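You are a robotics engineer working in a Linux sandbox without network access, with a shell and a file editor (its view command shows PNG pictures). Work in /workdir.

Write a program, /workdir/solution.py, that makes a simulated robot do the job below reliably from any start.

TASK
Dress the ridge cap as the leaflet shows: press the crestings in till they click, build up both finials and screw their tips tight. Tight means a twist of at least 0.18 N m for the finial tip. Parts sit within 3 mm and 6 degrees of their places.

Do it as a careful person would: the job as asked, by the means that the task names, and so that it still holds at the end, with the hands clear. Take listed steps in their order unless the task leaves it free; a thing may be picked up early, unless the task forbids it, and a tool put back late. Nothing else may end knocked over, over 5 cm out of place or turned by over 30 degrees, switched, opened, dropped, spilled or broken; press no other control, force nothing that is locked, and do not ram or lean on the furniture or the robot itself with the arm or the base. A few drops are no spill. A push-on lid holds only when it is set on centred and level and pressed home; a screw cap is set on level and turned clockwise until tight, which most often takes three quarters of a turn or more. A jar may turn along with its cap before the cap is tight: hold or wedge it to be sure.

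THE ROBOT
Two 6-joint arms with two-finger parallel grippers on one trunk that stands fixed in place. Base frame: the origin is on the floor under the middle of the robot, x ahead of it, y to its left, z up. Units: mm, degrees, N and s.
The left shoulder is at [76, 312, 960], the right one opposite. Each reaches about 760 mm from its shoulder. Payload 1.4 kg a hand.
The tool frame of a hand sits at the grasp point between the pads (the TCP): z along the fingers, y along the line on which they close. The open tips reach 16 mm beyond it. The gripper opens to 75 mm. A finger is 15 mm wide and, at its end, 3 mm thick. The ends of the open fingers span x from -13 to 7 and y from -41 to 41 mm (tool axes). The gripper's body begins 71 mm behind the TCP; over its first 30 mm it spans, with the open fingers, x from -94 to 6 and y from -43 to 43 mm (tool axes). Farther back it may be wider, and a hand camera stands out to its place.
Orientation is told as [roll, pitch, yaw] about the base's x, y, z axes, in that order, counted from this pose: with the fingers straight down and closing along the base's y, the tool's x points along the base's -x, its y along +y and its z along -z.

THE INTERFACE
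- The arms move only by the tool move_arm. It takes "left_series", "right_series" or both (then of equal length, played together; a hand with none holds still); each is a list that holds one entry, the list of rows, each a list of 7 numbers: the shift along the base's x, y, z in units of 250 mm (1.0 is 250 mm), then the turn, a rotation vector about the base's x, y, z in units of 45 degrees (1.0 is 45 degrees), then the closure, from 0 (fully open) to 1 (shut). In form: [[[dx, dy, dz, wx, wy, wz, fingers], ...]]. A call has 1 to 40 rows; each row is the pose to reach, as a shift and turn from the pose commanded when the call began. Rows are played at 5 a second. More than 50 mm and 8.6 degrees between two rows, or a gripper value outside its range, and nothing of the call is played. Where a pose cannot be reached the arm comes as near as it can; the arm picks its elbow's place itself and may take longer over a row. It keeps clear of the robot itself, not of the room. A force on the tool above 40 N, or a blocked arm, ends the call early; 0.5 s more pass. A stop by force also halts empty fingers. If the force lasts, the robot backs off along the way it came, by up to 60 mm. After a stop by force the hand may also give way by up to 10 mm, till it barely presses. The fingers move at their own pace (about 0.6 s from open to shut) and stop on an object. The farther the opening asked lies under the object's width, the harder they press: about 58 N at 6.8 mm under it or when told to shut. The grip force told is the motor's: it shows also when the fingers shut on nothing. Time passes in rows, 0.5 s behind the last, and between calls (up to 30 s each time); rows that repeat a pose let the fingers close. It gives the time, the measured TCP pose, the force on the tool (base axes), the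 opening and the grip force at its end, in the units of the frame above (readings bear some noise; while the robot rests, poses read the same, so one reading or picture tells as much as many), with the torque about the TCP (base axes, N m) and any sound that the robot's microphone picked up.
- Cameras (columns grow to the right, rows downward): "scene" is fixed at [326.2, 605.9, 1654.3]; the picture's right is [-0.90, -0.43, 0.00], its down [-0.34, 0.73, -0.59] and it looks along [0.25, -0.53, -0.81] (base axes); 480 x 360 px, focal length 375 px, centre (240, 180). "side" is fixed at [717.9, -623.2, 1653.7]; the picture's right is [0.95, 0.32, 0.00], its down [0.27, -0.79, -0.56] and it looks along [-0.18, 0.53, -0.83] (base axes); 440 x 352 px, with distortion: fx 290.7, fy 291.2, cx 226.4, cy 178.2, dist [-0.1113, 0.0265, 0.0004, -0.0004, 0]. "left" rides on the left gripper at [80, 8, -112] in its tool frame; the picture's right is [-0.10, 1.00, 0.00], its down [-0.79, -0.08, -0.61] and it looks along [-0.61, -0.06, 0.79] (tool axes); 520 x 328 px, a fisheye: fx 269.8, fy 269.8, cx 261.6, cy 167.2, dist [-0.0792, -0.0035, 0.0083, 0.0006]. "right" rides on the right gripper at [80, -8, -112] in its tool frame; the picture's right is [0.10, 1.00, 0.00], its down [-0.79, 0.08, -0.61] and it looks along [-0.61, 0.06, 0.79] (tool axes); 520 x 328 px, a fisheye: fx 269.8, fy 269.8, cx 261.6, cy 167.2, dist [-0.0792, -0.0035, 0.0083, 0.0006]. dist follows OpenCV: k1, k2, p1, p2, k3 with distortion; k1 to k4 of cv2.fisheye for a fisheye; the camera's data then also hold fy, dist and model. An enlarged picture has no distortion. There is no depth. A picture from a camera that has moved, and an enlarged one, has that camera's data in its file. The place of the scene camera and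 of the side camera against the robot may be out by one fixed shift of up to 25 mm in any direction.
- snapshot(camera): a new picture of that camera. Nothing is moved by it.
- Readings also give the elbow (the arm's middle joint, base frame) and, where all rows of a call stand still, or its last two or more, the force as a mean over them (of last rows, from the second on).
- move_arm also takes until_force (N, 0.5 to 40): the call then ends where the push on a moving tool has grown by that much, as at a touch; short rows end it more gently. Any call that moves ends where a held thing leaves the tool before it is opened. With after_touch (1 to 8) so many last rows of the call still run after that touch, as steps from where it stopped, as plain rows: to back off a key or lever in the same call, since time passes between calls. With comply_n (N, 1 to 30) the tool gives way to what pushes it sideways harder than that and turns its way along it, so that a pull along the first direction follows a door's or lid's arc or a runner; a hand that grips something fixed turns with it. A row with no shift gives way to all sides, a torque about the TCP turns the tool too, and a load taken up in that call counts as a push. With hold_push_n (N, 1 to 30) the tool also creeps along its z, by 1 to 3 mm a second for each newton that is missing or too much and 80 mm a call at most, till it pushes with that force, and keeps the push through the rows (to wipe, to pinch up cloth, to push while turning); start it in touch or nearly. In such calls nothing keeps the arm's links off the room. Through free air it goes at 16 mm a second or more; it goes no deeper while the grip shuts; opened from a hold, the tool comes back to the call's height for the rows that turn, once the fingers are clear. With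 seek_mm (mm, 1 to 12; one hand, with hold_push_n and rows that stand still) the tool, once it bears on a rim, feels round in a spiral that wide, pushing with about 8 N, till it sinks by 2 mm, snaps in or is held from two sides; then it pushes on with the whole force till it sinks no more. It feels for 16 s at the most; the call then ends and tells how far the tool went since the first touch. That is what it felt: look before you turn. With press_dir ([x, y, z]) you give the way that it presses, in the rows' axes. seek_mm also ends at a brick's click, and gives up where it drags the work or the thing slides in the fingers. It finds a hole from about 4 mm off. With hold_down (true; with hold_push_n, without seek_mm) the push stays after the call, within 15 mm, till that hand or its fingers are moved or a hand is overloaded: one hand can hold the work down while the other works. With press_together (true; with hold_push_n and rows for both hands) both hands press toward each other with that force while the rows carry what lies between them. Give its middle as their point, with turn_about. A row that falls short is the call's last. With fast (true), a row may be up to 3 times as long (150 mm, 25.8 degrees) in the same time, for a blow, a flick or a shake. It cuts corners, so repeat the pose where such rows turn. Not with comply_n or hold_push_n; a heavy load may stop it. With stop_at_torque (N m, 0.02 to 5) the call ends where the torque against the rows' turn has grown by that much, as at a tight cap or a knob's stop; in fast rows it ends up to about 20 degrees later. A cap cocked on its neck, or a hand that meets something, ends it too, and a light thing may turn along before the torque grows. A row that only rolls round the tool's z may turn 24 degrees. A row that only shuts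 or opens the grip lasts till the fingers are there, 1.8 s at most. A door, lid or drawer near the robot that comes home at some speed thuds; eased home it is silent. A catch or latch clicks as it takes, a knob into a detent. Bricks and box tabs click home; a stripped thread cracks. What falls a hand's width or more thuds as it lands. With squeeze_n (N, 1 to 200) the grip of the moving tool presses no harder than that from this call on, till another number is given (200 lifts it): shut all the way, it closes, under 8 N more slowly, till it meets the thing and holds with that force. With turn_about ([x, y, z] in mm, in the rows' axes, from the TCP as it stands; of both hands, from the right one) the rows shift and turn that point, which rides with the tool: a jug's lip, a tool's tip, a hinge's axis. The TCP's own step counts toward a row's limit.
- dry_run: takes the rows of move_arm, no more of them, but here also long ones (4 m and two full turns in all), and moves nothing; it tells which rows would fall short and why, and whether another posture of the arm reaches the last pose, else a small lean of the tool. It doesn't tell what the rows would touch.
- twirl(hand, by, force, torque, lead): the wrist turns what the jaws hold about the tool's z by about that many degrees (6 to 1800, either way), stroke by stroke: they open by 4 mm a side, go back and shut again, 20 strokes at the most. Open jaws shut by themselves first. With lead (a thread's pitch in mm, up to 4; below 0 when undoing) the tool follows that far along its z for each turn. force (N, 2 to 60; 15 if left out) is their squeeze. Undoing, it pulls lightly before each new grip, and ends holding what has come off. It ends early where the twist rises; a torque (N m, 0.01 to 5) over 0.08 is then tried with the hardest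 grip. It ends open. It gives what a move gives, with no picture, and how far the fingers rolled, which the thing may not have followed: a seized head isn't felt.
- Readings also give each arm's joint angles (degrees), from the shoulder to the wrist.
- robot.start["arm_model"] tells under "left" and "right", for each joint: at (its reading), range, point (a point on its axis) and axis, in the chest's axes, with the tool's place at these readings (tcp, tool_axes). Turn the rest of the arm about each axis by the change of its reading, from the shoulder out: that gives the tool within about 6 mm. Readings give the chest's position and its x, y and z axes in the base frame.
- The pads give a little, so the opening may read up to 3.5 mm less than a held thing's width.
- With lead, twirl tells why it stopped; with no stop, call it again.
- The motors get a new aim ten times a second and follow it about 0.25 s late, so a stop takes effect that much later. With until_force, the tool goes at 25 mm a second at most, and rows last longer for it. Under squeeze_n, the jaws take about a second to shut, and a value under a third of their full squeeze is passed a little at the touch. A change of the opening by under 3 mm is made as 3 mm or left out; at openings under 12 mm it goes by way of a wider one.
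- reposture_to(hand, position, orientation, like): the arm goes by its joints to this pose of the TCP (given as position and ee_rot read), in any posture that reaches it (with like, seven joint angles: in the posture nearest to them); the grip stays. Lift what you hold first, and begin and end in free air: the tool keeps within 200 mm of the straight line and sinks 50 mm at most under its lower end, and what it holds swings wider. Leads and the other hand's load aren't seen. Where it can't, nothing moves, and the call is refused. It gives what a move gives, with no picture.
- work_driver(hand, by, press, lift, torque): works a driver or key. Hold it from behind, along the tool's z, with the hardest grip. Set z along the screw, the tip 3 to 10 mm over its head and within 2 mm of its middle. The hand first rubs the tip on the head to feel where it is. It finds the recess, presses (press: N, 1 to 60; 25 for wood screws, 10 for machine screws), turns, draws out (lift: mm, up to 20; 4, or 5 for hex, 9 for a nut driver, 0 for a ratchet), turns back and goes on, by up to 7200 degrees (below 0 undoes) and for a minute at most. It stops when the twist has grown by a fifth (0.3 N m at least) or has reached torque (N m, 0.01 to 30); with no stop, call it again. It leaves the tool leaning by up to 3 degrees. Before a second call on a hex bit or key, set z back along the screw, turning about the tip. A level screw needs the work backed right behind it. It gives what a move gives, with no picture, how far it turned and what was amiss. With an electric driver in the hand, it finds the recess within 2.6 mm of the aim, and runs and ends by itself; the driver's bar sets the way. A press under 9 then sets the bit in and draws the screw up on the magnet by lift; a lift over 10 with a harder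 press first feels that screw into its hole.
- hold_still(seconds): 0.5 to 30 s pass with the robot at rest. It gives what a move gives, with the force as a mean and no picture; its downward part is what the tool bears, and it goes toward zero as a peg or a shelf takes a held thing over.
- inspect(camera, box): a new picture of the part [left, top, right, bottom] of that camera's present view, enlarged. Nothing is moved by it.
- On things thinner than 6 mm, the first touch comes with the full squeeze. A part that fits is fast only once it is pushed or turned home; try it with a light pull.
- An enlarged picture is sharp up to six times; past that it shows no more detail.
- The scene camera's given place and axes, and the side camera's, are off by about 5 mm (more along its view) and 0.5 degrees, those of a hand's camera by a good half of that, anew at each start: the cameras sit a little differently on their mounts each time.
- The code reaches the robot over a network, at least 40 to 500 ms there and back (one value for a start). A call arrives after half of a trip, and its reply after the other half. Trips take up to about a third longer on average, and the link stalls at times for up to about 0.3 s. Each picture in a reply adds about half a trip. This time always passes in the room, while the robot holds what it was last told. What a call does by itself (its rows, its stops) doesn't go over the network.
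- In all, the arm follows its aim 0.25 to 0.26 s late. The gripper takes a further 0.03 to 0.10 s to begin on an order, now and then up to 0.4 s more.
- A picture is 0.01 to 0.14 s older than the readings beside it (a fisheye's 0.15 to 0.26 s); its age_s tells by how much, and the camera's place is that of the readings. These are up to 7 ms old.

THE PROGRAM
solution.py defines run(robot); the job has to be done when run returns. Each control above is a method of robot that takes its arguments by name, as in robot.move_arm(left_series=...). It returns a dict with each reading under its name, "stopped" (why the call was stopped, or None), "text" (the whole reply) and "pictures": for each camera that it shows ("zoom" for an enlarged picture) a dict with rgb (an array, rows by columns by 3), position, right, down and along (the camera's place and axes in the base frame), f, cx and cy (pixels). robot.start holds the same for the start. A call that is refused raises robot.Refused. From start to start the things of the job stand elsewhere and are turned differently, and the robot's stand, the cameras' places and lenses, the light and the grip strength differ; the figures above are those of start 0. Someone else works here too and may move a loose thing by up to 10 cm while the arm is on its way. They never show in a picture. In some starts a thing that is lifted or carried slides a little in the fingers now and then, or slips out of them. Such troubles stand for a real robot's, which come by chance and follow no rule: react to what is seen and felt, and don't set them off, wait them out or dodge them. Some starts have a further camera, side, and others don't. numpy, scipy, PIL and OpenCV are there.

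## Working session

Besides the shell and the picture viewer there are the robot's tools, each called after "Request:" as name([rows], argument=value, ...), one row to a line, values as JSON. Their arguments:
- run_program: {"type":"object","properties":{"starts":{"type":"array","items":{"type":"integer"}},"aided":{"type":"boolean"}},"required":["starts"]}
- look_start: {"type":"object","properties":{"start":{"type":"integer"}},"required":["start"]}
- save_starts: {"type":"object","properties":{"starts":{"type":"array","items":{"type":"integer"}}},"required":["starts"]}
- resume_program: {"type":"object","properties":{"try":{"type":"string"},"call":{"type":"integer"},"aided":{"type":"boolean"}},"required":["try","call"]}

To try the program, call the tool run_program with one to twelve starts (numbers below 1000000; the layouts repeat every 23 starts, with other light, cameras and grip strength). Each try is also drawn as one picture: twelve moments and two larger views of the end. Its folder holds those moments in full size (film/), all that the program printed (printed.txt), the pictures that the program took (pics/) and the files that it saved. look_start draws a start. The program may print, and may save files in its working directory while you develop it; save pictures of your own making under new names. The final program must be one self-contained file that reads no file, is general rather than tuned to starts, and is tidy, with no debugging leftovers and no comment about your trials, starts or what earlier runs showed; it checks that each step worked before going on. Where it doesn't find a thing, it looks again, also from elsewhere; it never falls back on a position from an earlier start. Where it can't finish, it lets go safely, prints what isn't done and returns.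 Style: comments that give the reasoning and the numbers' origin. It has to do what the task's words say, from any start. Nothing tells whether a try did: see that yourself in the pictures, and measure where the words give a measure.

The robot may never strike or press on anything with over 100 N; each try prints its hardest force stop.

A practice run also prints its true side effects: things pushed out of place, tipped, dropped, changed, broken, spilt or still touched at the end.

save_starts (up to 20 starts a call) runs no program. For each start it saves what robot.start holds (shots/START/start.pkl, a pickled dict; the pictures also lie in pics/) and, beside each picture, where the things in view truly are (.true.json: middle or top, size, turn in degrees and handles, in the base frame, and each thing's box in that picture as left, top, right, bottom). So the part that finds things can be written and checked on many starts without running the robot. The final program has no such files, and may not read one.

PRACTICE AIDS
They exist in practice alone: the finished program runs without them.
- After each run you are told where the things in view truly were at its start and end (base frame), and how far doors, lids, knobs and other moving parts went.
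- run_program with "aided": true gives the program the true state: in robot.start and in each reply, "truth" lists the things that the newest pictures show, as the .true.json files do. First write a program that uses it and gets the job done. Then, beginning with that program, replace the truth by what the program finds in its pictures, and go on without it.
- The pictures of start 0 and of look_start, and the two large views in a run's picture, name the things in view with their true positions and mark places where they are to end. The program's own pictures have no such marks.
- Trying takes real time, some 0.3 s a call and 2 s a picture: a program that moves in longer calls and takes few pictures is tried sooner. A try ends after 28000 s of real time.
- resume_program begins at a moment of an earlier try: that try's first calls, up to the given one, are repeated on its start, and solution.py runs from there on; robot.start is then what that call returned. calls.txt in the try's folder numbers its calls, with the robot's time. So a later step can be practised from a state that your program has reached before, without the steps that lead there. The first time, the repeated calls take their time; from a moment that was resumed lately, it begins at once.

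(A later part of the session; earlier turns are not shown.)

```bash
cd /workdir && cat src/50_arm.py src/65_room.py
```

```text
# ---------------------------------------------------------------- an arm

JOINTS = [0, 1, 3, 4, 5, 6]      # the third of the seven readings belongs to no joint
OPEN = 75.0

# Measured on the arms: how many degrees the aim must lead a joint before friction lets it move,
# and how many N m each further degree puts on it.
FRICTION_LEAD = np.array([0.42, 1.6, 0.95, 1.1, 0.8, 0.8])
STIFFNESS = np.array([1.35, 1.35, 1.35, 0.18, 0.18, 0.18])
# What is left of a joint's error, in degrees, once its offset, sag and play are accounted for.
WANDER = np.array([0.12, 0.12, 0.15, 0.2, 0.2, 0.2])
# How far a joint may come to rest off its goal, and how far it turns to take up its play.
JITTER = np.array([0.1, 0.25, 0.3, 0.35, 0.16, 0.14])
BACKLASH = 0.3
SWAY = np.full(3, 0.5)           # the same for the trunk, in mm


class Arm:
    """Moves one arm by its joints, against their friction, and knows where the hand truly is.

    Joint angles are always those that the motors read. Poses are true ones in the room.
    """

    def __init__(self, robot, name, belief):
        self.robot, self.name, self.belief = robot, name, belief
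        self.side = 1 if name == "left" else -1
        start = robot.start
        model = start["arm_model"][name]
        chest = pose(start["chest position"], np.transpose(start["chest axes"]))
        self.zero = np.array(model["at"])[JOINTS]
        self.limits = np.array(model["range"])[JOINTS].T
        self.points = apply(chest, model["point"])[JOINTS]
        self.axes = unit(np.array(model["axis"])[JOINTS] @ chest[:3, :3].T)
        tool_axes = Rotation.from_matrix(np.transpose(model["tool_axes"])).as_matrix()
        self.zero_pose = chest @ pose(model["tcp"], tool_axes)

        self.offset = belief.add([1, 1, 1, 2.5, 2.5, 2.5])              # degrees
        # Degrees per N m of weight, and degrees by which a link trails its motor.
        self.sag = belief.add([0.01, 0.1, 0.1, 0.3, 0.3, 0.01], [0, 0, 0, 0.4, 0.3, 0])
        self.play = belief.add([0.04, 0.03, 0.03, 0.06, 0.08, 0.08], [-0.1, 0, 0, -0.08, -0.15, -0.13])
        self.wander = belief.add(WANDER)
        self.base = belief.add([2, 2, 6])                               # mm
        self.sway = belief.add(SWAY)
        self.mount = belief.add([3, 3, 3, 0.3, 0.3, 0.3])               # the camera on the hand

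        self.q, self.way, self.sounds = self.zero, np.zeros(6), ""
        self.note(start)
        self.told_mount = inverse(self.told_pose(start)) @ View(start["pictures"][name]).told_pose
        self.aim, self.aim_known, self.other = self.q, False, None
        self.lead, self.droop = FRICTION_LEAD, np.zeros(6)
        self.closure, self.held, self.unseen = 0.0, None, np.zeros(6)

    # ------------------------------------------------------------ kinematics

    def chain(self, q):
        """The tool's pose, and each joint's point and axis, of a faultless arm."""
        R, t = np.eye(3), np.zeros(3)
        points, axes = np.empty((6, 3)), np.empty((6, 3))
        for j in range(6):
            points[j], axes[j] = R @ self.points[j] + t, R @ self.axes[j]
            R = R @ turn(self.axes[j] * (q[j] - self.zero[j]))
            t = points[j] - R @ self.points[j]
        return pose(t, R) @ self.zero_pose, points, axes

    def rates(self, q):
        """The tool's pose, and its shift (mm) and turn (degrees) per degree of each joint."""
        T, points, axes = self.chain(q)
        return T, np.vstack([np.radians(np.cross(axes, T[:3, 3] - points)).T, axes.T])

    def solve(self, goal, q):
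        """The faultless arm's angles for a pose, from q on, and by how many mm they miss it."""
        weight = np.array([1, 1, 1, 3, 3, 3])      # a degree counts as 3 mm
        for _ in range(40):
            T, J = self.rates(q)
            miss = weight * np.r_[goal[:3, 3] - T[:3, 3], turn_of(goal @ inverse(T))]
            if np.linalg.norm(miss) < 0.02:
                break
            J = J * weight[:, None]
            step = np.linalg.solve(J.T @ J + 0.003 * np.eye(6), J.T @ miss)
            q, before = np.clip(q + step * min(1, 20 / np.abs(step).max()), *self.limits), q
            if np.abs(q - before).max() < 0.001:
                break
        return q, np.linalg.norm(miss)

    def weight_torques(self, q):
        """Roughly what the arm's own weight puts on each joint, in N m."""
        T, points, axes = self.chain(q)
        places, newtons = np.vstack([points[2:], apply(T, (-40, 0, -90))]), [12, 9, 4, 4, 7]
        return np.array([sum(w * np.cross(p - points[j], -UP) @ axes[j] for w, p in
                             list(zip(newtons, places))[max(j - 1, 0):]) for j in range(6)]) / 1000

    def errors(self, torques, mean):
        return (mean[self.offset] + mean[self.sag] * torques + mean[self.play] * self.way
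                + mean[self.wander])

    def true_chain(self, q, mean, torques=None):
        torques = self.weight_torques(q) if torques is None else torques
        T, points, axes = self.chain(q + self.errors(torques, mean))
        shift = mean[self.base] + mean[self.sway]
        return pose(shift) @ T, points + shift, axes

    def tool(self, q=None):
        """Where the hand truly is, or would be at these readings."""
        return self.true_chain(self.q if q is None else q, self.belief.mean)[0]

    def joints_for(self, goal, near=None):
        """The readings at which the hand truly has that pose, and how far they miss it."""
        mean = self.belief.mean
        true, miss = self.solve(pose(-mean[self.base] - mean[self.sway]) @ goal,
                                self.q if near is None else near)
        return true - self.errors(self.weight_torques(true - mean[self.offset]), mean), miss

    def beyond_reach(self, T):
        """A quick test that spares solving for most of the poses that are too far away."""
        wrist = self.points[5] + self.axes[5] * (self.axes[5] @ (self.points[4] - self.points[5]))
        links = np.linalg.norm(np.diff([*self.points[1:4], wrist], axis=0), axis=1).sum()
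        return np.linalg.norm(apply(T @ inverse(self.zero_pose), wrist) - self.points[1]) > links + 20

    def room_in_joints(self, q):
        """Degrees to the nearest joint limit."""
        return min((q - self.limits[0]).min(), (self.limits[1] - q).min())

    # ------------------------------------------------------------ readings

    def told_pose(self, reply):
        R = Rotation.from_euler("xyz", reply[self.name + "_ee_rot"], degrees=True).as_matrix()
        return pose(reply[self.name + "_position"], R @ hand_axes(0, 0))

    def note(self, reply):
        self.reply = reply
        self.width = reply[self.name + "_grip_width"]
        self.twist = reply[self.name + "_ft_torque"][2]
        self.sounds += reply.get("heard", "")
        self.note_pose(self.told_pose(reply), np.array(reply[self.name + "_joint angles"])[JOINTS])

    def holding(self):
        """Whether the shut fingers have more between them than a bare rod."""
        return self.width > 8.5

    def note_pose(self, told, near):
        # The pose is told in finer steps than the angles are, so they are taken from it.
        self.q = self.solve(told, near)[0]

    # ------------------------------------------------------------ moving

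    def send(self, aims, closures, **options):
        """Plays joint aims, with rows put in where a step is longer than a row may be."""
        if not self.aim_known:
            self.sync()
        aims = np.clip(aims, self.limits[0] + 0.5, self.limits[1] - 0.5)
        poses, grips = [self.chain(self.aim)[0]], [self.closure]
        stride = 3 if options.get("fast") else 1
        for aim, closure in zip(aims, closures):
            A, B = poses[-1], self.chain(aim)[0]
            n = 1 + int(max(np.linalg.norm(B[:3, 3] - A[:3, 3]) / 48,
                            np.linalg.norm(turn_of(B @ inverse(A))) / 8.3) / stride)
            poses += [between(A, B, k / n) for k in range(1, n + 1)]
            grips += [closure] * n
        before = self.q
        for first in range(0, len(poses) - 1, 40):
            A = poses[first]
            rows = [[*(B[:3, 3] - A[:3, 3]) / 250, *turn_of(B @ inverse(A)) / 45, grip]
                    for B, grip in list(zip(poses, grips))[first + 1:first + 41]]
            reply = self.robot.move_arm(**{self.name + "_series": [np.array(rows).tolist()]}, **options)
            self.note(reply)
            done = not reply["stopped"] and not any("out of reach" in key for key in reply)
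            if not done:
                break
        self.aim, self.closure = aims[-1], closures[-1]
        self.unseen += np.abs(self.q - before)
        if not done:
            # The robot then aims both arms at poses that it measured at some untold moment.
            self.aim, self.aim_known, self.other.aim_known = self.q, False, False
        return done

    def sync(self):
        """Makes the robot's aim known: rows only ever tell it how to change."""
        self.aim = self.q
        try:
            self.note(self.robot.reposture_to(
                hand=self.name, position=list(self.reply[self.name + "_position"]),
                orientation=list(self.reply[self.name + "_ee_rot"]),
                like=list(self.reply[self.name + "_joint angles"])))
            self.aim_known = True
        except self.robot.Refused:
            pass      # as at the very edge of its reach; the next move tries again

    def follow(self, path, width=None, free=True, push=None, **options):
        """Takes the joints through a list of angles, each aim led on by what friction holds back.

        A joint that is to stand still gets no lead, so its friction holds it. With push the aims
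        are set off by what the joints need to put that force on the tool. In free air the leads
        are learnt from where the joints come to rest.
        """
        before = at = self.q
        aims, way = [], np.zeros(6)
        for q in path:
            moves = np.abs(q - at) > 0.04
            way, at = np.where(moves, np.sign(q - at), way), np.where(moves, q, at)
            aims.append(q + self.droop + way * self.lead)
            if push is not None:
                aims[-1] = aims[-1] + self.yield_under(push, q)
        closure = self.closure if width is None else 1 - np.clip(width / OPEN, 0, 1)
        done = self.send(aims + aims[-1:], [closure] * (len(aims) + 1), **options)
        for step in np.diff([before, *(path if len(path) > 1 else [self.q])], axis=0):
            self.way = np.clip(self.way + 2 * step / BACKLASH, -1, 1)
        if done and free:
            short = np.clip(way * (path[-1] - self.q), -1, 1)
            # A joint that didn't move at all may need much more than it fell short by.
            short += 0.2 * FRICTION_LEAD * (way != 0) * (np.abs(self.q - before) < 0.06)
            self.droop = np.clip(self.droop + 0.2 * way * short, -FRICTION_LEAD, FRICTION_LEAD)
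            self.lead = np.clip(self.lead + 0.3 * short, 0.6 * FRICTION_LEAD, 1.6 * FRICTION_LEAD)
        return done

    def rest(self):
        """Takes the lead off the aims, so that the joints stop creeping, and waits a little:
        a picture shows the room as it was a quarter of a second before."""
        if not self.aim_known or np.abs(self.aim - self.q - self.droop).max() > 0.3:
            self.send([self.q + self.droop] * 2, [self.closure] * 2)

    def off_by(self, goal, point, tolerance):
        """How a point of the hand misses its place at the goal, in shares of the tolerances
        (three shifts, three turns), and how each joint changes that."""
        T = self.tool()
        J = self.rates(self.q)[1]
        J[:3] += np.radians(np.cross(J[3:].T, T[:3, :3] @ point)).T
        miss = np.r_[apply(goal, point) - apply(T, point), turn_of(goal @ inverse(T))]
        return miss / tolerance, J / np.reshape(tolerance, (6, 1))

    def settle(self, goal, point, tolerance, tries=10):
        """Nudges the joints till the readings put a point of the hand at its place.

        Every joint that is moved comes to rest a little off, so only those are moved that gain
        more than that. Returns the largest miss, as a share of its tolerance.
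        """
        least = np.inf
        for _ in range(tries):
            miss, J = self.off_by(goal, point, tolerance)
            # A miss that grows that much means that the hand bears on something.
            if not 1 < np.abs(miss).max() < least + 8:
                break
            least = min(least, np.abs(miss).max())
            choices = []
            for joints in (list(c) for n in range(1, 7) for c in combinations(range(6), n)):
                step, A = np.zeros(6), J[:, joints]
                step[joints] = np.linalg.solve(A.T @ A + 0.05 * np.eye(len(joints)), A.T @ miss)
                risk = 0.2 * np.square(A * JITTER[joints]).sum() + 0.05 * step @ step
                choices.append((np.square(miss - J @ step).sum() + risk, step))
            self.follow([self.q + min(choices, key=lambda choice: choice[0])[1]])
        return np.abs(self.off_by(goal, point, tolerance)[0]).max()

    def yield_under(self, force, q):
        """By how many degrees the joints' aims must lie ahead for the tool to put out that force."""
        return np.degrees(self.rates(q)[1][:3].T @ force) / 1000 / STIFFNESS

    def line(self, goals, step=25.0):
        """Joint angles along straight lines through the poses, at about step mm a row."""
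        path, A = [self.q], self.tool()
        for B in goals:
            length = max(np.linalg.norm(B[:3, 3] - A[:3, 3]), 5 * np.linalg.norm(turn_of(B @ inverse(A))))
            n = 1 + int(length / step)
            for k in range(1, n + 1):
                path.append(self.joints_for(between(A, B, k / n), path[-1])[0])
            A = B
        return path[1:]

    def go(self, *goals, step=25.0, **options):
        return self.follow(self.line(goals, step), **options)

    def grip(self, width, **options):
        """Sets the fingers and waits for them, with the arm's aim as it is."""
        self.send([self.aim] * 2, [1 - np.clip(width / OPEN, 0, 1)] * 2, **options)

# ---------------------------------------------------------------- room to move

def planes_around(points):
    return np.unique(ConvexHull(points).equations.round(4), axis=0)


def gap_to(planes, points):
    """How near the points come to a convex solid; below zero they reach into it."""
    return (points @ planes[:, :3].T + planes[:, 3]).max(1).min(initial=1000)


CLOUDS = {kind: shape.cloud() for kind, shape in SHAPES.items()}
# A cresting's share of its rack, and the cleats that hold the ridge.
RACK = Shape([block((-40, 40, -18, 18, -RACK_TOP), (-40, 40, -18, 18, -1))]).cloud()
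CLEATS = Shape([block((-80, 80, -75, 75, 0), (-80, 80, -75, 75, 8)),
                block((-252, 252, -32, 32, 0), (-252, 252, -32, 32, 6))]).cloud(8)

# The gripper's body as the robot's description gives it, the wider part behind it, and the stalk
# of the camera. The camera itself is taken for a ball; on the table it stops 16 to 19 mm up.
BODY = [np.array(list(product(*spans))) for spans in (
    ((-94, 6), (-43, 43), (-101, -71)), ((-94, 6), (-62, 62), (-240, -101)), ((0, 70), (-16, 16), (-122, -102)))]
BODY_PLANES = [planes_around(corners) for corners in BODY]
CAMERA_RADIUS = 19.0
FINGER_PLANES = [planes_around(FINGERS[1].corners[4 * a:4 * b]) for a, b in ((0, 3), (2, 4), (3, 7))]


def bounds_of(shape):
    """The planes of an upright twelve-sided prism round a shape."""
    normals = np.array([turn((0, 0, a))[0] for a in range(0, 360, 30)] + [UP, -UP])
    return np.c_[normals, -(shape.corners @ normals.T).max(0)]


BOUNDS = {kind: bounds_of(shape) for kind, shape in SHAPES.items()}


def gaps(arm, T, width, cloud):
    """How near the fingers, and the rest of the hand, come to a cloud of points.

    The table counts for the rest of the hand only, since the fingertips are set to it on purpose.
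    """
    camera = arm.told_mount[:3, 3]
    points = apply(inverse(T), cloud[np.square(cloud - T[:3, 3]).sum(1) < 260 ** 2])
    folded = points[np.square(points).sum(1) < 130 ** 2]
    folded[:, 1] = np.abs(folded[:, 1]) - width / 2
    to_camera = min(np.linalg.norm(points - camera, axis=1).min(initial=1000), apply(T, camera)[2] - TABLE)
    return (min(gap_to(planes, folded) for planes in FINGER_PLANES),
            min(to_camera - CAMERA_RADIUS, *(gap_to(planes, points) for planes in BODY_PLANES)))


def drawn_in(arm, T):
    """The pose, moved toward the shoulder as far as it takes to keep the elbow bent."""
    inward = unit((arm.points[0] - T[:3, 3]) * (1, 1, 0))
    for shift in range(0, 200, 10):
        q, miss = arm.joints_for(pose(shift * inward) @ T)
        if miss < 1 and q[2] > 35:
            return pose(shift * inward) @ T
    return T


def route(arm, goal, cloud):
    """Poses to the goal: up, across at the least height that is clear, and down."""
    start = arm.tool()
    for height in np.arange(min(start[2, 3], goal[2, 3]), 1080, 15):
        A, B = (T if T[2, 3] >= height else drawn_in(arm, raised(T, height - T[2, 3])) for T in (start, goal))
        n = 2 + int(max(np.linalg.norm(B[:3, 3] - A[:3, 3]), 3 * np.linalg.norm(turn_of(B @ inverse(A)))) / 15)
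        if all(clear_by(arm, between(A, B, share), cloud) > 18 for share in np.linspace(0, 1, n)[1:-1]):
            break
    return [A, B, goal]


def clear_by(arm, T, cloud):
    """The least gap round the hand and what it holds."""
    lowest = apply(T, FINGERS[1].corners)[:, 2].min()
    least = min(gaps(arm, T, arm.width if arm.held else OPEN, cloud))
    if arm.held:
        load = T @ arm.held.at()
        lowest = min(lowest, apply(load, arm.held.shape.corners)[:, 2].min())
        least = min(least, gap_to(BOUNDS[arm.held.kind], apply(inverse(load), cloud)))
    return min(least, lowest - TABLE)
```

```bash
cd /workdir && cat src/70_survey.py src/75_plans.py
```

```text
# ---------------------------------------------------------------- finding the things

# Places of the tool (x, y to the arm's side, z, lean, bearing to the arm's side) from which its
# camera overlooks its half of the table. All are well above the rods and the leaflet.
LOOKOUTS = [(470, 150, 1010, 22, 0), (385, 160, 1000, 15, 0), (385, 400, 1000, 15, 0),
            (530, 400, 1000, 27, 0), (500, 300, 1010, 25, -25), (480, 500, 1000, 25, 30)]
PARKED = (330, 480, 1020, 30, 25)
SURE = 0.55          # this share of an outline on edges proves a thing; wrong shapes reach 0.4


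def beside(arm, x, y, z, lean, bearing):
    return pose((x, arm.side * y, z), hand_axes(lean, arm.side * bearing))


class Trouble(Exception):
    """A step can't be done as things stand."""


class Bench:
    """The arms, and the things on the table as far as they have been found."""

    def __init__(self, robot):
        self.belief = Belief()
        self.arms = [Arm(robot, name, self.belief) for name in ("left", "right")]
        self.arms[0].other, self.arms[1].other = self.arms[::-1]
        self.ridge = Thing(self.belief)
        self.spare = [Thing(self.belief) for _ in range(2 * len(HEIGHT) + 1)]
        self.things, self.emptied = [], []

    def cloud(self, *left_out):
        """Points on all that the hands have to keep clear of."""
        racks = [self.ridge.at() @ T for T in self.emptied]
        racks += [thing.at() for thing in self.things if thing.loose and thing.kind in CRESTINGS]
        return np.vstack([apply(self.ridge.at(), CLEATS)] + [apply(T, RACK) for T in racks]
                         + [apply(thing.at(), CLOUDS[thing.kind]) for thing in self.things
                            if not thing.holder and thing not in left_out])

    def travel(self, arm, goal, width=None):
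        """Each leg of the route has to be seen done before the next, or the soft arm cuts corners."""
        for T in route(arm, goal, self.cloud()):
            for attempt in range(4):
                if np.linalg.norm((arm.tool() - T)[:3, 3]) < (15 if attempt else 1):
                    break
                if attempt == 3:
                    raise Trouble(f"the {arm.name} arm is held up")
                arm.go(T, width=width)
                if arm.held:
                    self.check_grip(arm)

    def check_grip(self, arm):
        if not arm.holding():
            raise Trouble(f"the {arm.held.kind} isn't in the hand")

    def look(self, arm, *spots):
        """Fits the arm and the known things to a wide picture, and then to enlarged ones of the
        spots (a point of the room, and how many mm round it)."""
        look = Look(arm, self.things)
        for thing in self.things:
            if thing.holder is arm:
                thing.may_slide(0.7, 1)
            elif not thing.fitted_to:
                self.belief.loosen(thing.slot, thing.doubts(0.25, 0.05, 0.03, 0.1))
        # Nothing is taken for settled, or an early misfit would never be shaken off.
        self.belief.loosen(arm.offset, [0.05, 0.05, 0.05, 0.1, 0.1, 0.1])
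        self.belief.loosen(arm.base, 0.3)
        targets = [thing for thing in self.things if thing.holder is None]
        look.accept([look.wide], targets, look.search(look.wide, targets)[0])
        if arm.held:
            look.accept([look.wide], [arm.held], look.search(look.wide, [arm.held], boldness=2)[0])
            targets.append(arm.held)
        for thing in targets:
            if (thing.loose or thing.holder) and look.seen[thing] > 25 and look.proof[thing] < 0.45:
                self.seek_nearby(look, thing)
        if spots:
            look.accept([look.enlarge(*spot) for spot in spots], targets, self.belief.mean)
        return look

    def seek_nearby(self, look, thing):
        """Follows a part that has slid in the fingers or been nudged on the table."""
        before = self.belief.mean.copy(), self.belief.cov.copy(), thing.guess
        if thing.holder:
            thing.may_slide(6, 10)
        else:
            thing.put(thing.at(), 10, 0.5, 0.2, 6)
        mean = look.refine([look.wide], [thing], look.search(look.wide, [thing])[0])[0]
        if look.quality[thing] > max(SURE, look.proof[thing] + 0.2):
            look.accept([look.wide], [thing], mean, (3, 2))
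        else:
            self.belief.mean, self.belief.cov, thing.guess = before

    def calibrate(self, arm):
        """Finds from the open fingers how the camera sits on the hand."""
        look = Look(arm, [])
        mean = look.search(look.wide, [1, -1])[0]
        look.accept([look.wide], [1, -1], mean)
        for side in (1, -1):
            look.enlarge(apply(arm.tool(), (0, side * arm.width / 2, -5)), 35)
        look.accept(look.views, [1, -1], self.belief.mean)
        return min(look.quality.values()) > 0.5

    def find_ridge(self, arm):
        """Looks for a white bar of the ridge's size, and proves it by the ridge's outline."""
        look = Look(arm, self.things)
        white, _, free = look.masks()
        cell = 5
        grid = np.stack(np.meshgrid(np.arange(400, 950, cell), np.arange(-500, 500, cell), TABLE + 30), -1)[:, :, 0]
        at = look.wide.pixels(apply(inverse(look.camera()), grid)).astype(np.float32)
        plan = cv2.remap(((white - 0.4) * free).astype(np.float32), at[..., 0], at[..., 1], cv2.INTER_LINEAR)
        around = np.stack(np.meshgrid(*[np.arange(-40, 41) * cell] * 2, 0), -1)[:, :, 0]
        guesses = []
        for yaw in range(0, 180, 6):
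            beyond = (np.abs(apply(standing(0, 0, 0, -yaw), around)[..., :2]) - (152, 48)).max(-1)
            inside, outside = beyond < 0, (beyond > 10) & (beyond < 35)
            match = cv2.filter2D(plan, -1, inside / inside.sum() - outside / outside.sum(),
                                 borderType=cv2.BORDER_CONSTANT)
            guesses.append((match.max(), *grid.reshape(-1, 3)[match.argmax(), :2], yaw))
        ridge, results = self.ridge, []
        ridge.kind = "ridge"
        look.things = [ridge]
        for _, x, y, yaw in sorted(guesses)[-4:]:
            ridge.put(standing(x, y, TABLE, yaw), 20, 0.1, 0.05, 5)
            mean = look.refine([look.wide], [ridge], look.search(look.wide, [ridge], 20000)[0],
                               (10, 8, 6, 4, 3, 2))[0]
            results.append((look.quality[ridge], len(results), ridge.guess, mean))
        quality, _, guess, mean = max(results)
        if quality > 0.45:
            ridge.put(guess, 20, 0.1, 0.05, 5)
            look.accept([look.wide], [ridge], mean, (3, 2))
            self.things.append(ridge)
        return quality > 0.45

    def identify(self, look, pixel):
        """Tries every part's shape on an enlarged picture of a spot, and keeps one that fits."""
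        view = look.enlarge(look.on_level(pixel, 25), 65)
        thing, trials = self.spare[-1], []
        look.things = self.things + [thing]

        def suppose(kind, yaw):
            thing.kind = kind
            foot = RACK_TOP if kind in CRESTINGS else 0
            R = turn((0, 0, yaw))
            x, y, _ = look.on_level(pixel, foot + 0.4 * HEIGHT[kind]) - R @ thing.shape.middle
            thing.put(pose((x, y, TABLE + foot), R), 9, 1, 0.2, 10)

        for kind in HEIGHT:
            for yaw in range(0, 360 if kind == "hood" else 180 if kind in CRESTINGS else 1, 30):
                suppose(kind, yaw)
                trials.append((look.search(view, [thing], 800, finest=4)[1], kind, yaw))
        results = []
        for _, kind, yaw in sorted(trials)[-4:]:
            suppose(kind, yaw)
            mean = look.refine([view], [thing], look.search(view, [thing], finest=2)[0], (8, 6, 4, 3, 2))[0]
            results.append((look.quality[thing] * (look.seen[thing] > 40), kind, yaw, len(results), mean))
        quality, kind, yaw, _, mean = max(results)
        look.things = self.things
        if quality < SURE:
            return None
        suppose(kind, yaw)
        self.things.append(self.spare.pop())
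        look.accept([view], [thing], mean, (3, 2))
        # There are two of each kind, so a third, or one on the same spot, was known before.
        twins = [other for other in self.things if other.kind == kind and other is not thing]
        apart = {other: np.linalg.norm(other.at()[:3, 3] - thing.at()[:3, 3])
                 for other in twins if other.loose}
        if apart and (len(twins) > 1 or min(apart.values()) < 25):
            self.forget(min(apart, key=apart.get))
        elif len(twins) > 1:
            self.forget(thing)
        return thing

    def forget(self, thing):
        self.things.remove(thing)
        thing.holder = thing.fitted_to = None
        self.spare.append(thing)

    def discover(self, look):
        """Identifies the white and the dark spots of the wide picture that nothing explains."""
        white, dark, free = look.masks()
        spots = ((white | dark) & free).astype(np.uint8)
        eye = look.camera()[:3, 3]
        # The leaflet is one large patch once its print is bridged.
        count, labels, stats, middles = cv2.connectedComponentsWithStats(
            cv2.morphologyEx(spots, cv2.MORPH_CLOSE, np.ones((3, 3))))
        scale = np.linalg.norm(look.on_level(middles[1:], 25) - eye, axis=1) / look.wide.focal[0]
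        area = np.r_[0, stats[1:, cv2.CC_STAT_AREA] * scale ** 2]
        spots &= ((area > 200) & (area < 12000))[labels]
        for _ in range(16):
            depth = cv2.distanceTransform(spots, cv2.DIST_L2, 3)
            if depth.max() < 2.5:
                break
            pixel = np.array(np.unravel_index(depth.argmax(), depth.shape)[::-1], float)
            scale = np.linalg.norm(look.on_level(pixel, 25) - eye) / look.wide.focal[0]
            patch = np.argwhere(spots & (labels == labels.flat[depth.argmax()]))[:, ::-1]
            for _ in range(3):
                near = patch[np.linalg.norm(patch - pixel, axis=1) * scale < 45]
                pixel = near.mean(0)
            if len(near) * scale ** 2 > 200 and scale < 2.2 and self.identify(look, pixel):
                spots &= look.masks()[2]
                near = near[np.linalg.norm(near - pixel, axis=1) * scale < 10]
            spots[near[:, 1], near[:, 0]] = 0

    def missing(self):
        return [kind for kind in HEIGHT if sum(thing.kind == kind for thing in self.things) < 2]

    def survey(self):
        """Each arm finds how its camera sits, and then where it stands among the things."""
        for arm in self.arms:
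            calibrated = False
            for k, lookout in enumerate(LOOKOUTS):
                if k >= 4 and self.ridge in self.things:
                    break
                arm.go(beside(arm, *lookout), step=40, width=OPEN)
                calibrated = calibrated or self.calibrate(arm)
                if self.ridge in self.things or self.find_ridge(arm):
                    self.discover(self.look(arm))
            arm.go(beside(arm, *PARKED), step=40)
        if self.ridge not in self.things:
            raise Trouble("the ridge cap isn't to be seen")

    def search(self, kind, arms):
        """Goes from lookout to lookout till both parts of a kind are known."""
        for lookouts, arm in product((LOOKOUTS[:4], LOOKOUTS[4:]), arms):
            for lookout in lookouts:
                if kind in self.missing():
                    self.travel(arm, beside(arm, *lookout), OPEN)
                    self.discover(self.look(arm))
            self.park(arm)

    def park(self, arm):
        if np.linalg.norm((arm.tool() - beside(arm, *PARKED))[:3, 3]) > 40:
            self.travel(arm, beside(arm, *PARKED))

# ---------------------------------------------------------------- choosing how to hold a part

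# How high on the part the pads' middle is set, how wide the part is there, and by how much the
# fingers open beyond that. The fingertips' corners lie about 9 mm below the pads' middle, and so
# just clear the table, the hood's slope, the lily's curls and the clover's lower leaves.
Grip = namedtuple("Grip", "height width spare")
GRIPS = dict(lily=Grip(59.5, 21.8, 12), clover=Grip(55, 22, 10), ring=Grip(26, 37, 12),
             hood=Grip(52, 33.6, 16), washer=Grip(10, 34.2, 16), pedestal=Grip(37, 27.4, 16),
             globe=Grip(23, 48.2, 14), collar=Grip(10.5, 34.2, 16), tip=Grip(12.5, 28.2, 16))
LETTING_GO = 5.0     # mm by which the fingers open to let a part go
DRAG = 35.0          # mm by which a hood that is too far to grip is drawn nearer

Plan = namedtuple("Plan", "cost arm part take put")


def place_of(kind, end):
    """Where the leaflet puts a part on the ridge, toward one end (1 or -1)."""
    if kind in CRESTINGS:
        return standing(end * (CRESTINGS.index(kind) + 0.5) * SLOT_PITCH, 0, RIDGE_TOP)
    below = FINIAL[:FINIAL.index(kind)]
    return standing(end * ROD_X, 0, PLATE_TOP + sum(HEIGHT[other] for other in below), 90 - 90 * end)


def entry_of(kind):
    """How high a part is over its place when its lower end comes to the slot or the rod."""
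    return TENON if kind in CRESTINGS else ROD_TOP - place_of(kind, 1)[2, 3]


def holding(kind, lean, bearing):
    """The tool's pose in the frame of the part that it holds."""
    R = hand_axes(lean, bearing)
    return pose(GRIPS[kind].height * UP - R @ PAD, R)


def shortfall(value, least, ample):
    """0 for an ample value, rising to 1 at the least that will do, and endless below that."""
    return np.inf if value < least else (max(ample - value, 0) / (ample - least)) ** 2


def strain(arm, T):
    """How awkward a pose is. The elbow is straight at a reading of 14 degrees. Under 50 the arm
    trembles as it moves, and under 29 it can't be set to a millimetre at all."""
    if arm.beyond_reach(T):
        return np.inf
    q, miss = arm.joints_for(T, arm.zero)
    if miss > 0.5:
        return np.inf
    return (shortfall(arm.room_in_joints(np.r_[q[:2], 90, q[3:]]), 3, 15) + 2 * shortfall(q[2], 29, 62)
            + 0.05 * ((q[4] - 90) / 30) ** 2)


def stance_cost(arm, tool, width, rise, cloud):
    """How awkward and cramped it is for the hand to stand there, that far open, and to rise."""
    cost = strain(arm, tool) + strain(arm, raised(tool, rise))
    if cost < np.inf:
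        fingers, body = gaps(arm, tool, width, cloud)
        cost += shortfall(fingers, 0, 8) + 2 * shortfall(body, 3, 18)
    return cost


def outward(arm, T):
    """The bearing, in the frame of an upright part at T, that leads away from the shoulder."""
    return heading(T[:3, 3] - arm.points[0]) - heading(T[:3, 0])


def stances(arm, kind, T, lean, width, rise, cloud):
    """The cost of each bearing, in the part's frame, from which the hand can hold the part at T
    and rise with it."""
    costs = {bearing: stance_cost(arm, T @ holding(kind, lean, bearing), width, rise, cloud)
             for bearing in ((-90, 90) if kind in CRESTINGS else range(0, 360, 10))
             if abs(wrap(bearing - outward(arm, T))) < 80}
    return {bearing: cost for bearing, cost in costs.items() if cost < np.inf}


def longest_stroke(arm, T, cloud):
    """The hand's poses, 8 degrees apart and in the frame of a tip at T, along the longest
    clockwise arc that it can make with ease."""
    def easy(hand):
        return stance_cost(arm, T @ hand, GRIPS["tip"].width + GRIPS["tip"].spare, 0, cloud) < 1.3

    def sweep(lean, angles):
        return list(takewhile(easy, (holding("tip", lean, outward(arm, T) + a) for a in angles)))

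    return max((sweep(lean, range(4, 70, 8))[::-1] + sweep(lean, range(-4, -70, -8))
                for lean in (55, 60, 65, 70)), key=len)


def plans(arm, part, goal, cloud):
    """Ways to take a part and bring it to its goal with the same lean of the hand.

    Only the hood has a front, so only it must be held from the same side at both ends.
    """
    kind, grip = part.kind, GRIPS[part.kind]
    for lean in np.arange(30, 70, 2.5):
        takes = stances(arm, kind, upright(part.at()), lean, grip.width + grip.spare, 15, cloud)
        puts = takes and stances(arm, kind, goal, lean, grip.width + LETTING_GO, entry_of(kind) + 6, cloud)
        for a, b in product(takes, puts):
            if a == b or kind != "hood":
                yield Plan(takes[a] + puts[b] + 0.01 * lean, arm, part,
                           holding(kind, lean, a), holding(kind, lean, b))


def cheapest(options):
    """Of options that begin with their cost, the best one that will do at all."""
    return min((option for option in options if option[0] < np.inf), key=lambda option: option[0], default=None)


def easiest_hold(arm, part, cloud):
    """The plan for just lifting a finial's part."""
    T, grip = upright(part.at()), GRIPS[part.kind]
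    hands = (holding(part.kind, lean, outward(arm, T) + swing)
             for lean, swing in product(np.arange(35, 70, 2.5), range(-45, 46, 5)))
    return cheapest(Plan(stance_cost(arm, T @ hand, grip.width + grip.spare, 15, cloud), arm, part, hand, hand)
                    for hand in hands)


def easiest_drag(arm, hood, cloud):
    """The plan for drawing a hood nearer with the fingertips' lower corners pressed on its top.

    They need only reach past the near edge of the neck, which is 17 mm nearer than its axis.
    """
    T, options = upright(hood.at()), []
    for short, lean, swing in product((5, 8, 11), range(60, 73, 2), range(-15, 16, 5)):
        bearing = outward(arm, T) + swing
        R, back = hand_axes(lean, bearing), -turn((0, 0, bearing))[:, 0]
        start = pose(HEIGHT["hood"] * UP + short * back - R @ (FINGER[-1, 2], 0, FINGER[-1, 0]), R)
        end = pose(DRAG * back) @ start
        cost = stance_cost(arm, T @ start, 0, 15, cloud) + stance_cost(arm, T @ end, 0, 15, cloud)
        room = gap_to(BOUNDS["hood"], apply(inverse(T @ pose(DRAG * back)), cloud))
        options.append(Plan(cost + shortfall(room, 0, 10) + (short / 15) ** 2, arm, hood, start, end))
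    return cheapest(options)


def spots_for(arm, kind, hand, goal, visited, cloud):
    """Costs and poses at which a part, held that way, can be set down to be taken again for its goal.

    It should keep away from where the camera will hang, 137 mm behind the fingers, when the hand
    comes to the visited places from the shoulder's side or 25 degrees off it.
    """
    shoulder, grip = arm.points[0] * (1, 1, 0), GRIPS[kind]
    visited = np.array(visited) * (1, 1, 0)
    cameras = np.vstack([visited - 137 * unit(visited - shoulder) @ turn((0, 0, a)) for a in (-25, 0, 25)])
    size = np.linalg.norm(SHAPES[kind].corners[:, :2], axis=1).max()
    for radius, bearing in product(range(450, 700, 30), range(-50, 51, 5)):
        place = shoulder + turn((0, 0, bearing)) @ (radius, 0, 0)
        room = np.linalg.norm(cloud[:, :2] - place[:2], axis=1).min() - size
        if room < 15 or not on_work_area(place, size + 20):
            continue
        cost = (shortfall(room, 10, 40) + np.linalg.norm(place[:2] - goal[:2, 3]) / 400
                + np.exp(-np.square(cameras - place).sum(1) / (size + 30) ** 2).sum())
        for swing in range(-40, 41, 20):
            T = standing(*place[:2], TABLE, bearing + swing - heading(hand[:3, 2]))
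            askew = wrap(outward(arm, T) - outward(arm, goal)) / 60 if kind == "hood" else 0
            yield cost + askew ** 2 + stance_cost(arm, T @ hand, grip.width + grip.spare, 15, cloud), T
```

```bash
cd /workdir && cat src/80_skills.py src/90_job.py
```

```text
# ---------------------------------------------------------------- handling a part

STROKES = 45         # about twice as many as the thread's 5.6 turns take
PRESS = 4
AWKWARD = 3.5        # a plan that costs more than this is worth making room for


class Fitter(Bench):
    """Takes the parts and fits them."""

    # ------------------------------------------------------------ taking and setting down

    def sight(self, plan, proof):
        """Makes sure, by that share of its outline, that the part is where the plan has it."""
        part, planned = plan.part, plan.part.at()
        if self.look(plan.arm, part.spot()).proof[part] < proof:
            self.forget(part)
            raise Trouble(f"the {part.kind} isn't where it was")
        if np.linalg.norm((part.at() - planned)[:3, 3]) > 15:
            raise Trouble(f"the {part.kind} has moved")

    def drag(self, plan, proof):
        arm, hood = plan.arm, plan.part
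        self.travel(arm, raised(hood.at() @ plan.take, 20), 8)
        self.belief.loosen(hood.slot, hood.doubts(2, 0.5, 0.3, 2))
        for rise in (8, 4):
            self.sight(plan, proof)
            arm.settle(raised(hood.at() @ plan.take, rise), PAD, (2, 2, 3, 3, 2, 3))
        start, end = hood.at() @ plan.take, hood.at() @ plan.put
        arm.go(start, step=3, free=False)
        arm.follow([arm.joints_for(start)[0]], free=False, push=-PRESS * UP)
        arm.go(end, step=3, free=False, push=-PRESS * UP)
        arm.go(raised(end, 25), step=8, free=False)
        hood.put(pose((end - start)[:3, 3] / 2) @ hood.at(), DRAG / 2, 0.5, 0.2, 10)
        self.look(arm, hood.spot())

    def take(self, plan, proof):
        """Grips a part and lifts it."""
        arm, part, grip = plan.arm, plan.part, GRIPS[plan.part.kind]

        def stance(rise=0):
            return raised(upright(part.at()) @ plan.take, rise)

        # The fingertips stay 15 mm over the part till it has been seen to be still there.
        self.travel(arm, stance(HEIGHT[part.kind] - grip.height + 24), grip.width + grip.spare)
        self.belief.loosen(part.slot, part.doubts(2, 0.5, 0.3, 2))
        self.sight(plan, proof)
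        arm.go(stance(6), step=8)
        for rise in (5, 0, 0, 0):
            self.sight(plan, proof)
            if arm.settle(stance(rise), PAD, (1.5, 1.5, 1.0, 1.5, 1.5, 1.5)) < 1.7 and rise == 0:
                break
        else:
            raise Trouble(f"the hand doesn't come to rest at the {part.kind}")
        if part.kind in CRESTINGS:
            self.emptied.append(inverse(self.ridge.at()) @ part.at())
        arm.grip(0)
        # The jaws centre the part and square it up. A round or two-faced one counts as turned the
        # way in which it will be set down.
        off = inverse(arm.tool()) @ stance()
        off = nudge(np.r_[off[:3, 3], turn_of(off)] * (1, 0, 1, 0, 1, 0))
        part.put(off @ inverse(plan.put), 0.3, 0.3, 0.5, 0.5, holder=arm)
        part.may_slide(1.2, 1)
        arm.held, arm.sounds = part, ""
        self.check_grip(arm)
        arm.go(raised(arm.tool(), 45), step=8, free=False, push=0.5 * UP)
        self.check_grip(arm)
        self.look(arm, part.spot(15))

    def let_go(self, arm):
        part, grip = arm.held, GRIPS[arm.held.kind]
        arm.rest()
        arm.grip(grip.width + (LETTING_GO if part.kind in CRESTINGS else grip.spare))
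        arm.held = None

    def back_off(self, arm):
        T = arm.tool()
        arm.go(pose(-35 * T[:3, 2]) @ T, pose(-60 * T[:3, 2] + 10 * UP) @ T, step=8)

    def set_down(self, arm, goal):
        """Stands the finial's part that is in the hand on a free spot, handy for its goal."""
        part = arm.held
        visited = [thing.at()[:3, 3] for thing in self.loose()] + 2 * [goal[:3, 3]]
        spot = cheapest(spots_for(arm, part.kind, inverse(part.at()), goal, visited, self.cloud()))
        if not spot:
            raise Trouble(f"there is no room for the {part.kind}")
        self.travel(arm, raised(spot[1], 20) @ inverse(part.at()))
        self.look(arm, part.spot(15))
        self.check_grip(arm)
        arm.go(spot[1] @ inverse(part.at()), step=4, free=False, push=-UP)
        x, y, _ = part.in_room()[:3, 3]
        yaw = heading(part.in_room()[:3, 0])
        self.let_go(arm)
        part.put(standing(x, y, TABLE, yaw), 3, 0.5, 0.2, 3)
        self.back_off(arm)
        self.look(arm, part.spot())

    # ------------------------------------------------------------ making room

    def loose(self, *kinds):
        return [thing for thing in self.things if thing.loose and thing.kind in (kinds or FINIAL)]

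    def nearest_first(self, T):
        return sorted(self.arms, key=lambda arm: np.linalg.norm(T[:3, 3] - arm.points[0]))

    def choose(self, parts, goal):
        """The best way to fill a place, by the nearest arm and with the first part if that is easy."""
        best = None
        for part, arm in product(parts, self.nearest_first(goal)):
            best = cheapest([*plans(arm, part, goal, self.cloud(part)), *filter(None, [best])])
            if best and best.cost < 1.5:
                break
        return best

    def most_in_the_way(self, plan, goal=None):
        tools = [plan.part.at() @ plan.take] + ([] if goal is None else [goal @ plan.put])
        return max((other for other in self.loose() if other is not plan.part), default=plan.part,
                   key=lambda other: sum(stance_cost(plan.arm, T, OPEN, 0, apply(other.at(), CLOUDS[other.kind]))
                                         for T in tools))

    def make_way(self, part, goal, proof, itself):
        """Moves a neighbour that keeps the hand from a part or its goal, or else the part itself:
        nearer, or turned the better way."""
        bare = self.cloud(part, *self.loose())
        plan = not itself and cheapest(plans(self.nearest_first(goal)[0], part, goal, bare))
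        if plan and plan.cost < AWKWARD:
            part = self.most_in_the_way(plan, goal)
        for _ in range(3 if part.kind in FINIAL else 0):
            arm = self.nearest_first(part.at())[0]
            plan = easiest_hold(arm, part, self.cloud(part))
            if plan:
                self.take(plan, proof)
                end = np.sign((inverse(self.ridge.at()) @ goal)[0, 3])
                self.set_down(arm, self.ridge.at() @ place_of(part.kind, end))
                return True
            plan = easiest_hold(arm, part, bare)
            if not plan:
                break
            part = self.most_in_the_way(plan)
        return False

    def fetch(self, kind, end, proof):
        """Gets a part into a hand that can fit it, and returns that arm."""
        for moves in range(5):
            goal = self.ridge.at() @ place_of(kind, end)
            self.search(kind, self.nearest_first(goal))
            parts = sorted(self.loose(kind), key=lambda part: -end * (inverse(self.ridge.at()) @ part.at())[0, 3])
            if not parts:
                raise Trouble(f"no {kind} is to be seen")
            plan = self.choose(parts, goal)
            if plan and plan.cost < AWKWARD or moves == 4:
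                break
            if not self.make_way(parts[0], goal, proof, itself=kind == "hood" and moves % 2 == 0):
                break
        if not plan:
            raise Trouble(f"the {kind} can't be reached")
        self.take(plan, proof)
        return plan.arm

    # ------------------------------------------------------------ fitting

    def over(self, arm, place, height):
        """The hand's pose with its part at that height over a place on the ridge."""
        return raised(self.ridge.at() @ place, height) @ inverse(arm.held.at())

    def off_place(self, thing, place):
        """How far a part is from a place on the ridge: along it, across it and upward."""
        return (inverse(self.ridge.at()) @ thing.in_room() - place)[:3, 3]

    def height(self, arm, place):
        self.check_grip(arm)
        return self.off_place(arm.held, place)[2]

    def line_up(self, arm, place, height, tolerance, half=35):
        """Looks and corrects till a picture shows the part's lower end over its place."""
        part = arm.held
        lower_end = (0, 0, part.shape.corners[:, 2].min())
        for _ in range(8):
            self.check_grip(arm)
            self.look(arm, (apply(part.in_room(), lower_end), half))
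            goal, point = self.over(arm, place, height), apply(part.at(), lower_end)
            if np.abs(arm.off_by(goal, point, tolerance)[0]).max() < 1:
                return
            arm.settle(goal, point, 0.8 * np.array(tolerance), tries=4)

    def enter(self, arm, place):
        """Brings the tenon into its slot, or the bore onto its rod."""
        part, entry = arm.held, entry_of(arm.held.kind)
        self.travel(arm, self.over(arm, place, entry + 18))
        self.check_grip(arm)
        self.look(arm, part.spot(20))
        for _ in range(5):
            arm.go(self.over(arm, place, entry + 7), step=5)
            self.line_up(arm, place, entry + 6, (1.1, 1.1, 3.5, 1.5, 1.5, 1.5))
            arm.go(self.over(arm, place, entry - 10), step=3, free=False)
            # The arm is so soft that the least rubbing stops it, so it may need a light push.
            for force in (1.5, 3) if part.kind in CRESTINGS else (1, 2):
                if self.height(arm, place) > entry - 7:
                    arm.follow([arm.joints_for(self.over(arm, place, entry - 10))[0]], free=False, push=-force * UP)
            if self.height(arm, place) < entry - 6:
                return
        raise Trouble(f"the {part.kind} won't go in")

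    def press(self, arm, place):
        """Presses a cresting straight down, harder each time, till it clicks.

        The aims that make a straight push lie 10 mm ahead of the hand for each newton, so it takes
        long rows to build it up. A push along a plain line would go sideways and tip the ridge.
        """
        def clicked():
            return "snap" in arm.sounds or "click" in arm.sounds

        if not clicked():
            arm.follow(arm.line([self.over(arm, place, 2)], 3), free=False, push=-3 * UP)
        seated = arm.q
        for force in (22, 28, 34, 39, 39):
            if not clicked():
                self.check_grip(arm)
                aims = [seated + arm.yield_under(-f * UP, seated) for f in (6, 6, force, force, 0, 0)]
                arm.send(aims, [1] * len(aims), fast=True)
        if not clicked():
            raise Trouble(f"the {arm.held.kind} doesn't click")

    def lower(self, arm, place):
        """Slides a part down its rod till it rests."""
        if arm.held.kind == "hood":
            # Its flat end passes the ridge's end with 1 mm to spare, so it has to be square to it.
            above = RIDGE_TOP - PLATE_TOP + 8
            arm.go(self.over(arm, place, above), step=8, free=False)
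            self.line_up(arm, place, above, (2, 2, 5, 1, 1, 0.7), 70)
        arm.go(self.over(arm, place, 0), step=8, free=False)
        if self.height(arm, place) > 2:
            arm.follow([arm.joints_for(self.over(arm, place, 0))[0]], free=False, push=-1.5 * UP)
        if self.height(arm, place) > 12:
            raise Trouble(f"the {arm.held.kind} sticks on its rod")

    def screw(self, arm, tip, place):
        """Turns a tip down its thread, stroke by stroke, till it is tight."""
        width = GRIPS["tip"].width + GRIPS["tip"].spare
        stroke = longest_stroke(arm, upright(tip.at()), self.cloud(tip))

        def poses(hands):
            return [upright(tip.at()) @ hand for hand in hands]

        def nearest():
            return int(np.argmin([np.linalg.norm(turn_of(T @ inverse(arm.tool()))) for T in poses(stroke)]))

        def measure():
            self.belief.loosen(tip.slot, [0, 0, 1, 0, 0, 0])
            self.look(arm, (apply(tip.at(), (0, 0, 5)), 30))
            return self.off_place(tip, place)[2]

        for count in range(STROKES):
            arm.go(*poses(stroke[nearest()::-1]), step=50)
            if count % 3 == 0:
                measure()
            arm.settle(poses(stroke)[0], PAD, (2, 2, 1.5, 2, 2, 3), tries=3)
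            arm.grip(0)
            if not arm.holding():
                arm.grip(width)
                self.forget(tip)
                raise Trouble("the tip isn't on its rod")
            tight = (not arm.go(*poses(stroke[1:]), step=50, free=False, stop_at_torque=0.2)
                     and self.tighten(arm, poses(stroke[nearest():])))
            tip.guess = raised(tip.guess, -PITCH * 8 * nearest() / 360)
            if tight:
                arm.rest()
            arm.grip(width)
            if tight and measure() < 1.5:
                return
        raise Trouble("the tip doesn't get tight")

    def tighten(self, arm, arc):
        """Goes on along the arc in small steps, and tells whether the tip got tight.

        The joints' friction adds up to 0.11 N m to the reading, so 0.32 leaves more than the 0.18 asked.
        """
        firm = 0
        for A, B in zip(arc, arc[1:]):
            for share in (0.5, 1):
                arm.go(between(A, B, share), step=50, free=False)
                firm += arm.twist > 0.32
                if firm == 3 or arm.twist > 0.48:
                    return True
        return False

    def fit(self, kind, end, proof):
        place = place_of(kind, end)
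        arm = next((arm for arm in self.arms if arm.held), None) or self.fetch(kind, end, proof)
        part = arm.held
        self.enter(arm, place)
        if kind in CRESTINGS:
            self.press(arm, place)
        else:
            self.lower(arm, place)
        self.let_go(arm)
        if kind == "tip":
            part.put(raised(place, THREAD), 0.4, 2, 0.3, 0.5, fitted_to=self.ridge)
            self.screw(arm, part, place)
        else:
            part.put(place, 0.4, 0.5, 0.3, 0.5, fitted_to=self.ridge)
        self.back_off(arm)
        self.look(arm, part.spot(20))
        self.park(arm)

    def recover(self, place):
        """Brings the hands up clear. A part that has left its hand has to be found anew."""
        for arm in self.arms:
            # What it has learnt of its friction while it was held up by something is worthless.
            arm.lead, arm.droop, part = FRICTION_LEAD, np.zeros(6), arm.held
            if part and not arm.holding():
                arm.grip(GRIPS[part.kind].width + GRIPS[part.kind].spare)
                arm.held = None
                self.forget(part)
            if arm.held and np.linalg.norm(self.off_place(part, place)[:2]) < 10:
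                arm.go(self.over(arm, place, entry_of(part.kind) + 18), step=8, free=False, push=UP)

    def fill(self, kind, end):
        for attempt in range(5):
            try:
                # A part that is found again where it seemed to be gone is just hard to make out.
                return self.fit(kind, end, proof=0.25 if attempt else 0.45)
            except Trouble as trouble:
                if attempt == 4:
                    raise
                print(f"Trying again: {trouble}.")
                self.recover(place_of(kind, end))


def run(robot):
    fitter = Fitter(robot)
    to_do = list(product(CRESTINGS + FINIAL, (1, -1)))
    try:
        fitter.survey()
        while to_do:
            fitter.fill(*to_do[0])
            to_do.pop(0)
        print("The ridge cap is dressed and both tips are tight.")
    except Trouble as trouble:
        print(f"Stopped: {trouble}. Not fitted: {', '.join(kind for kind, _ in to_do)}.")
```

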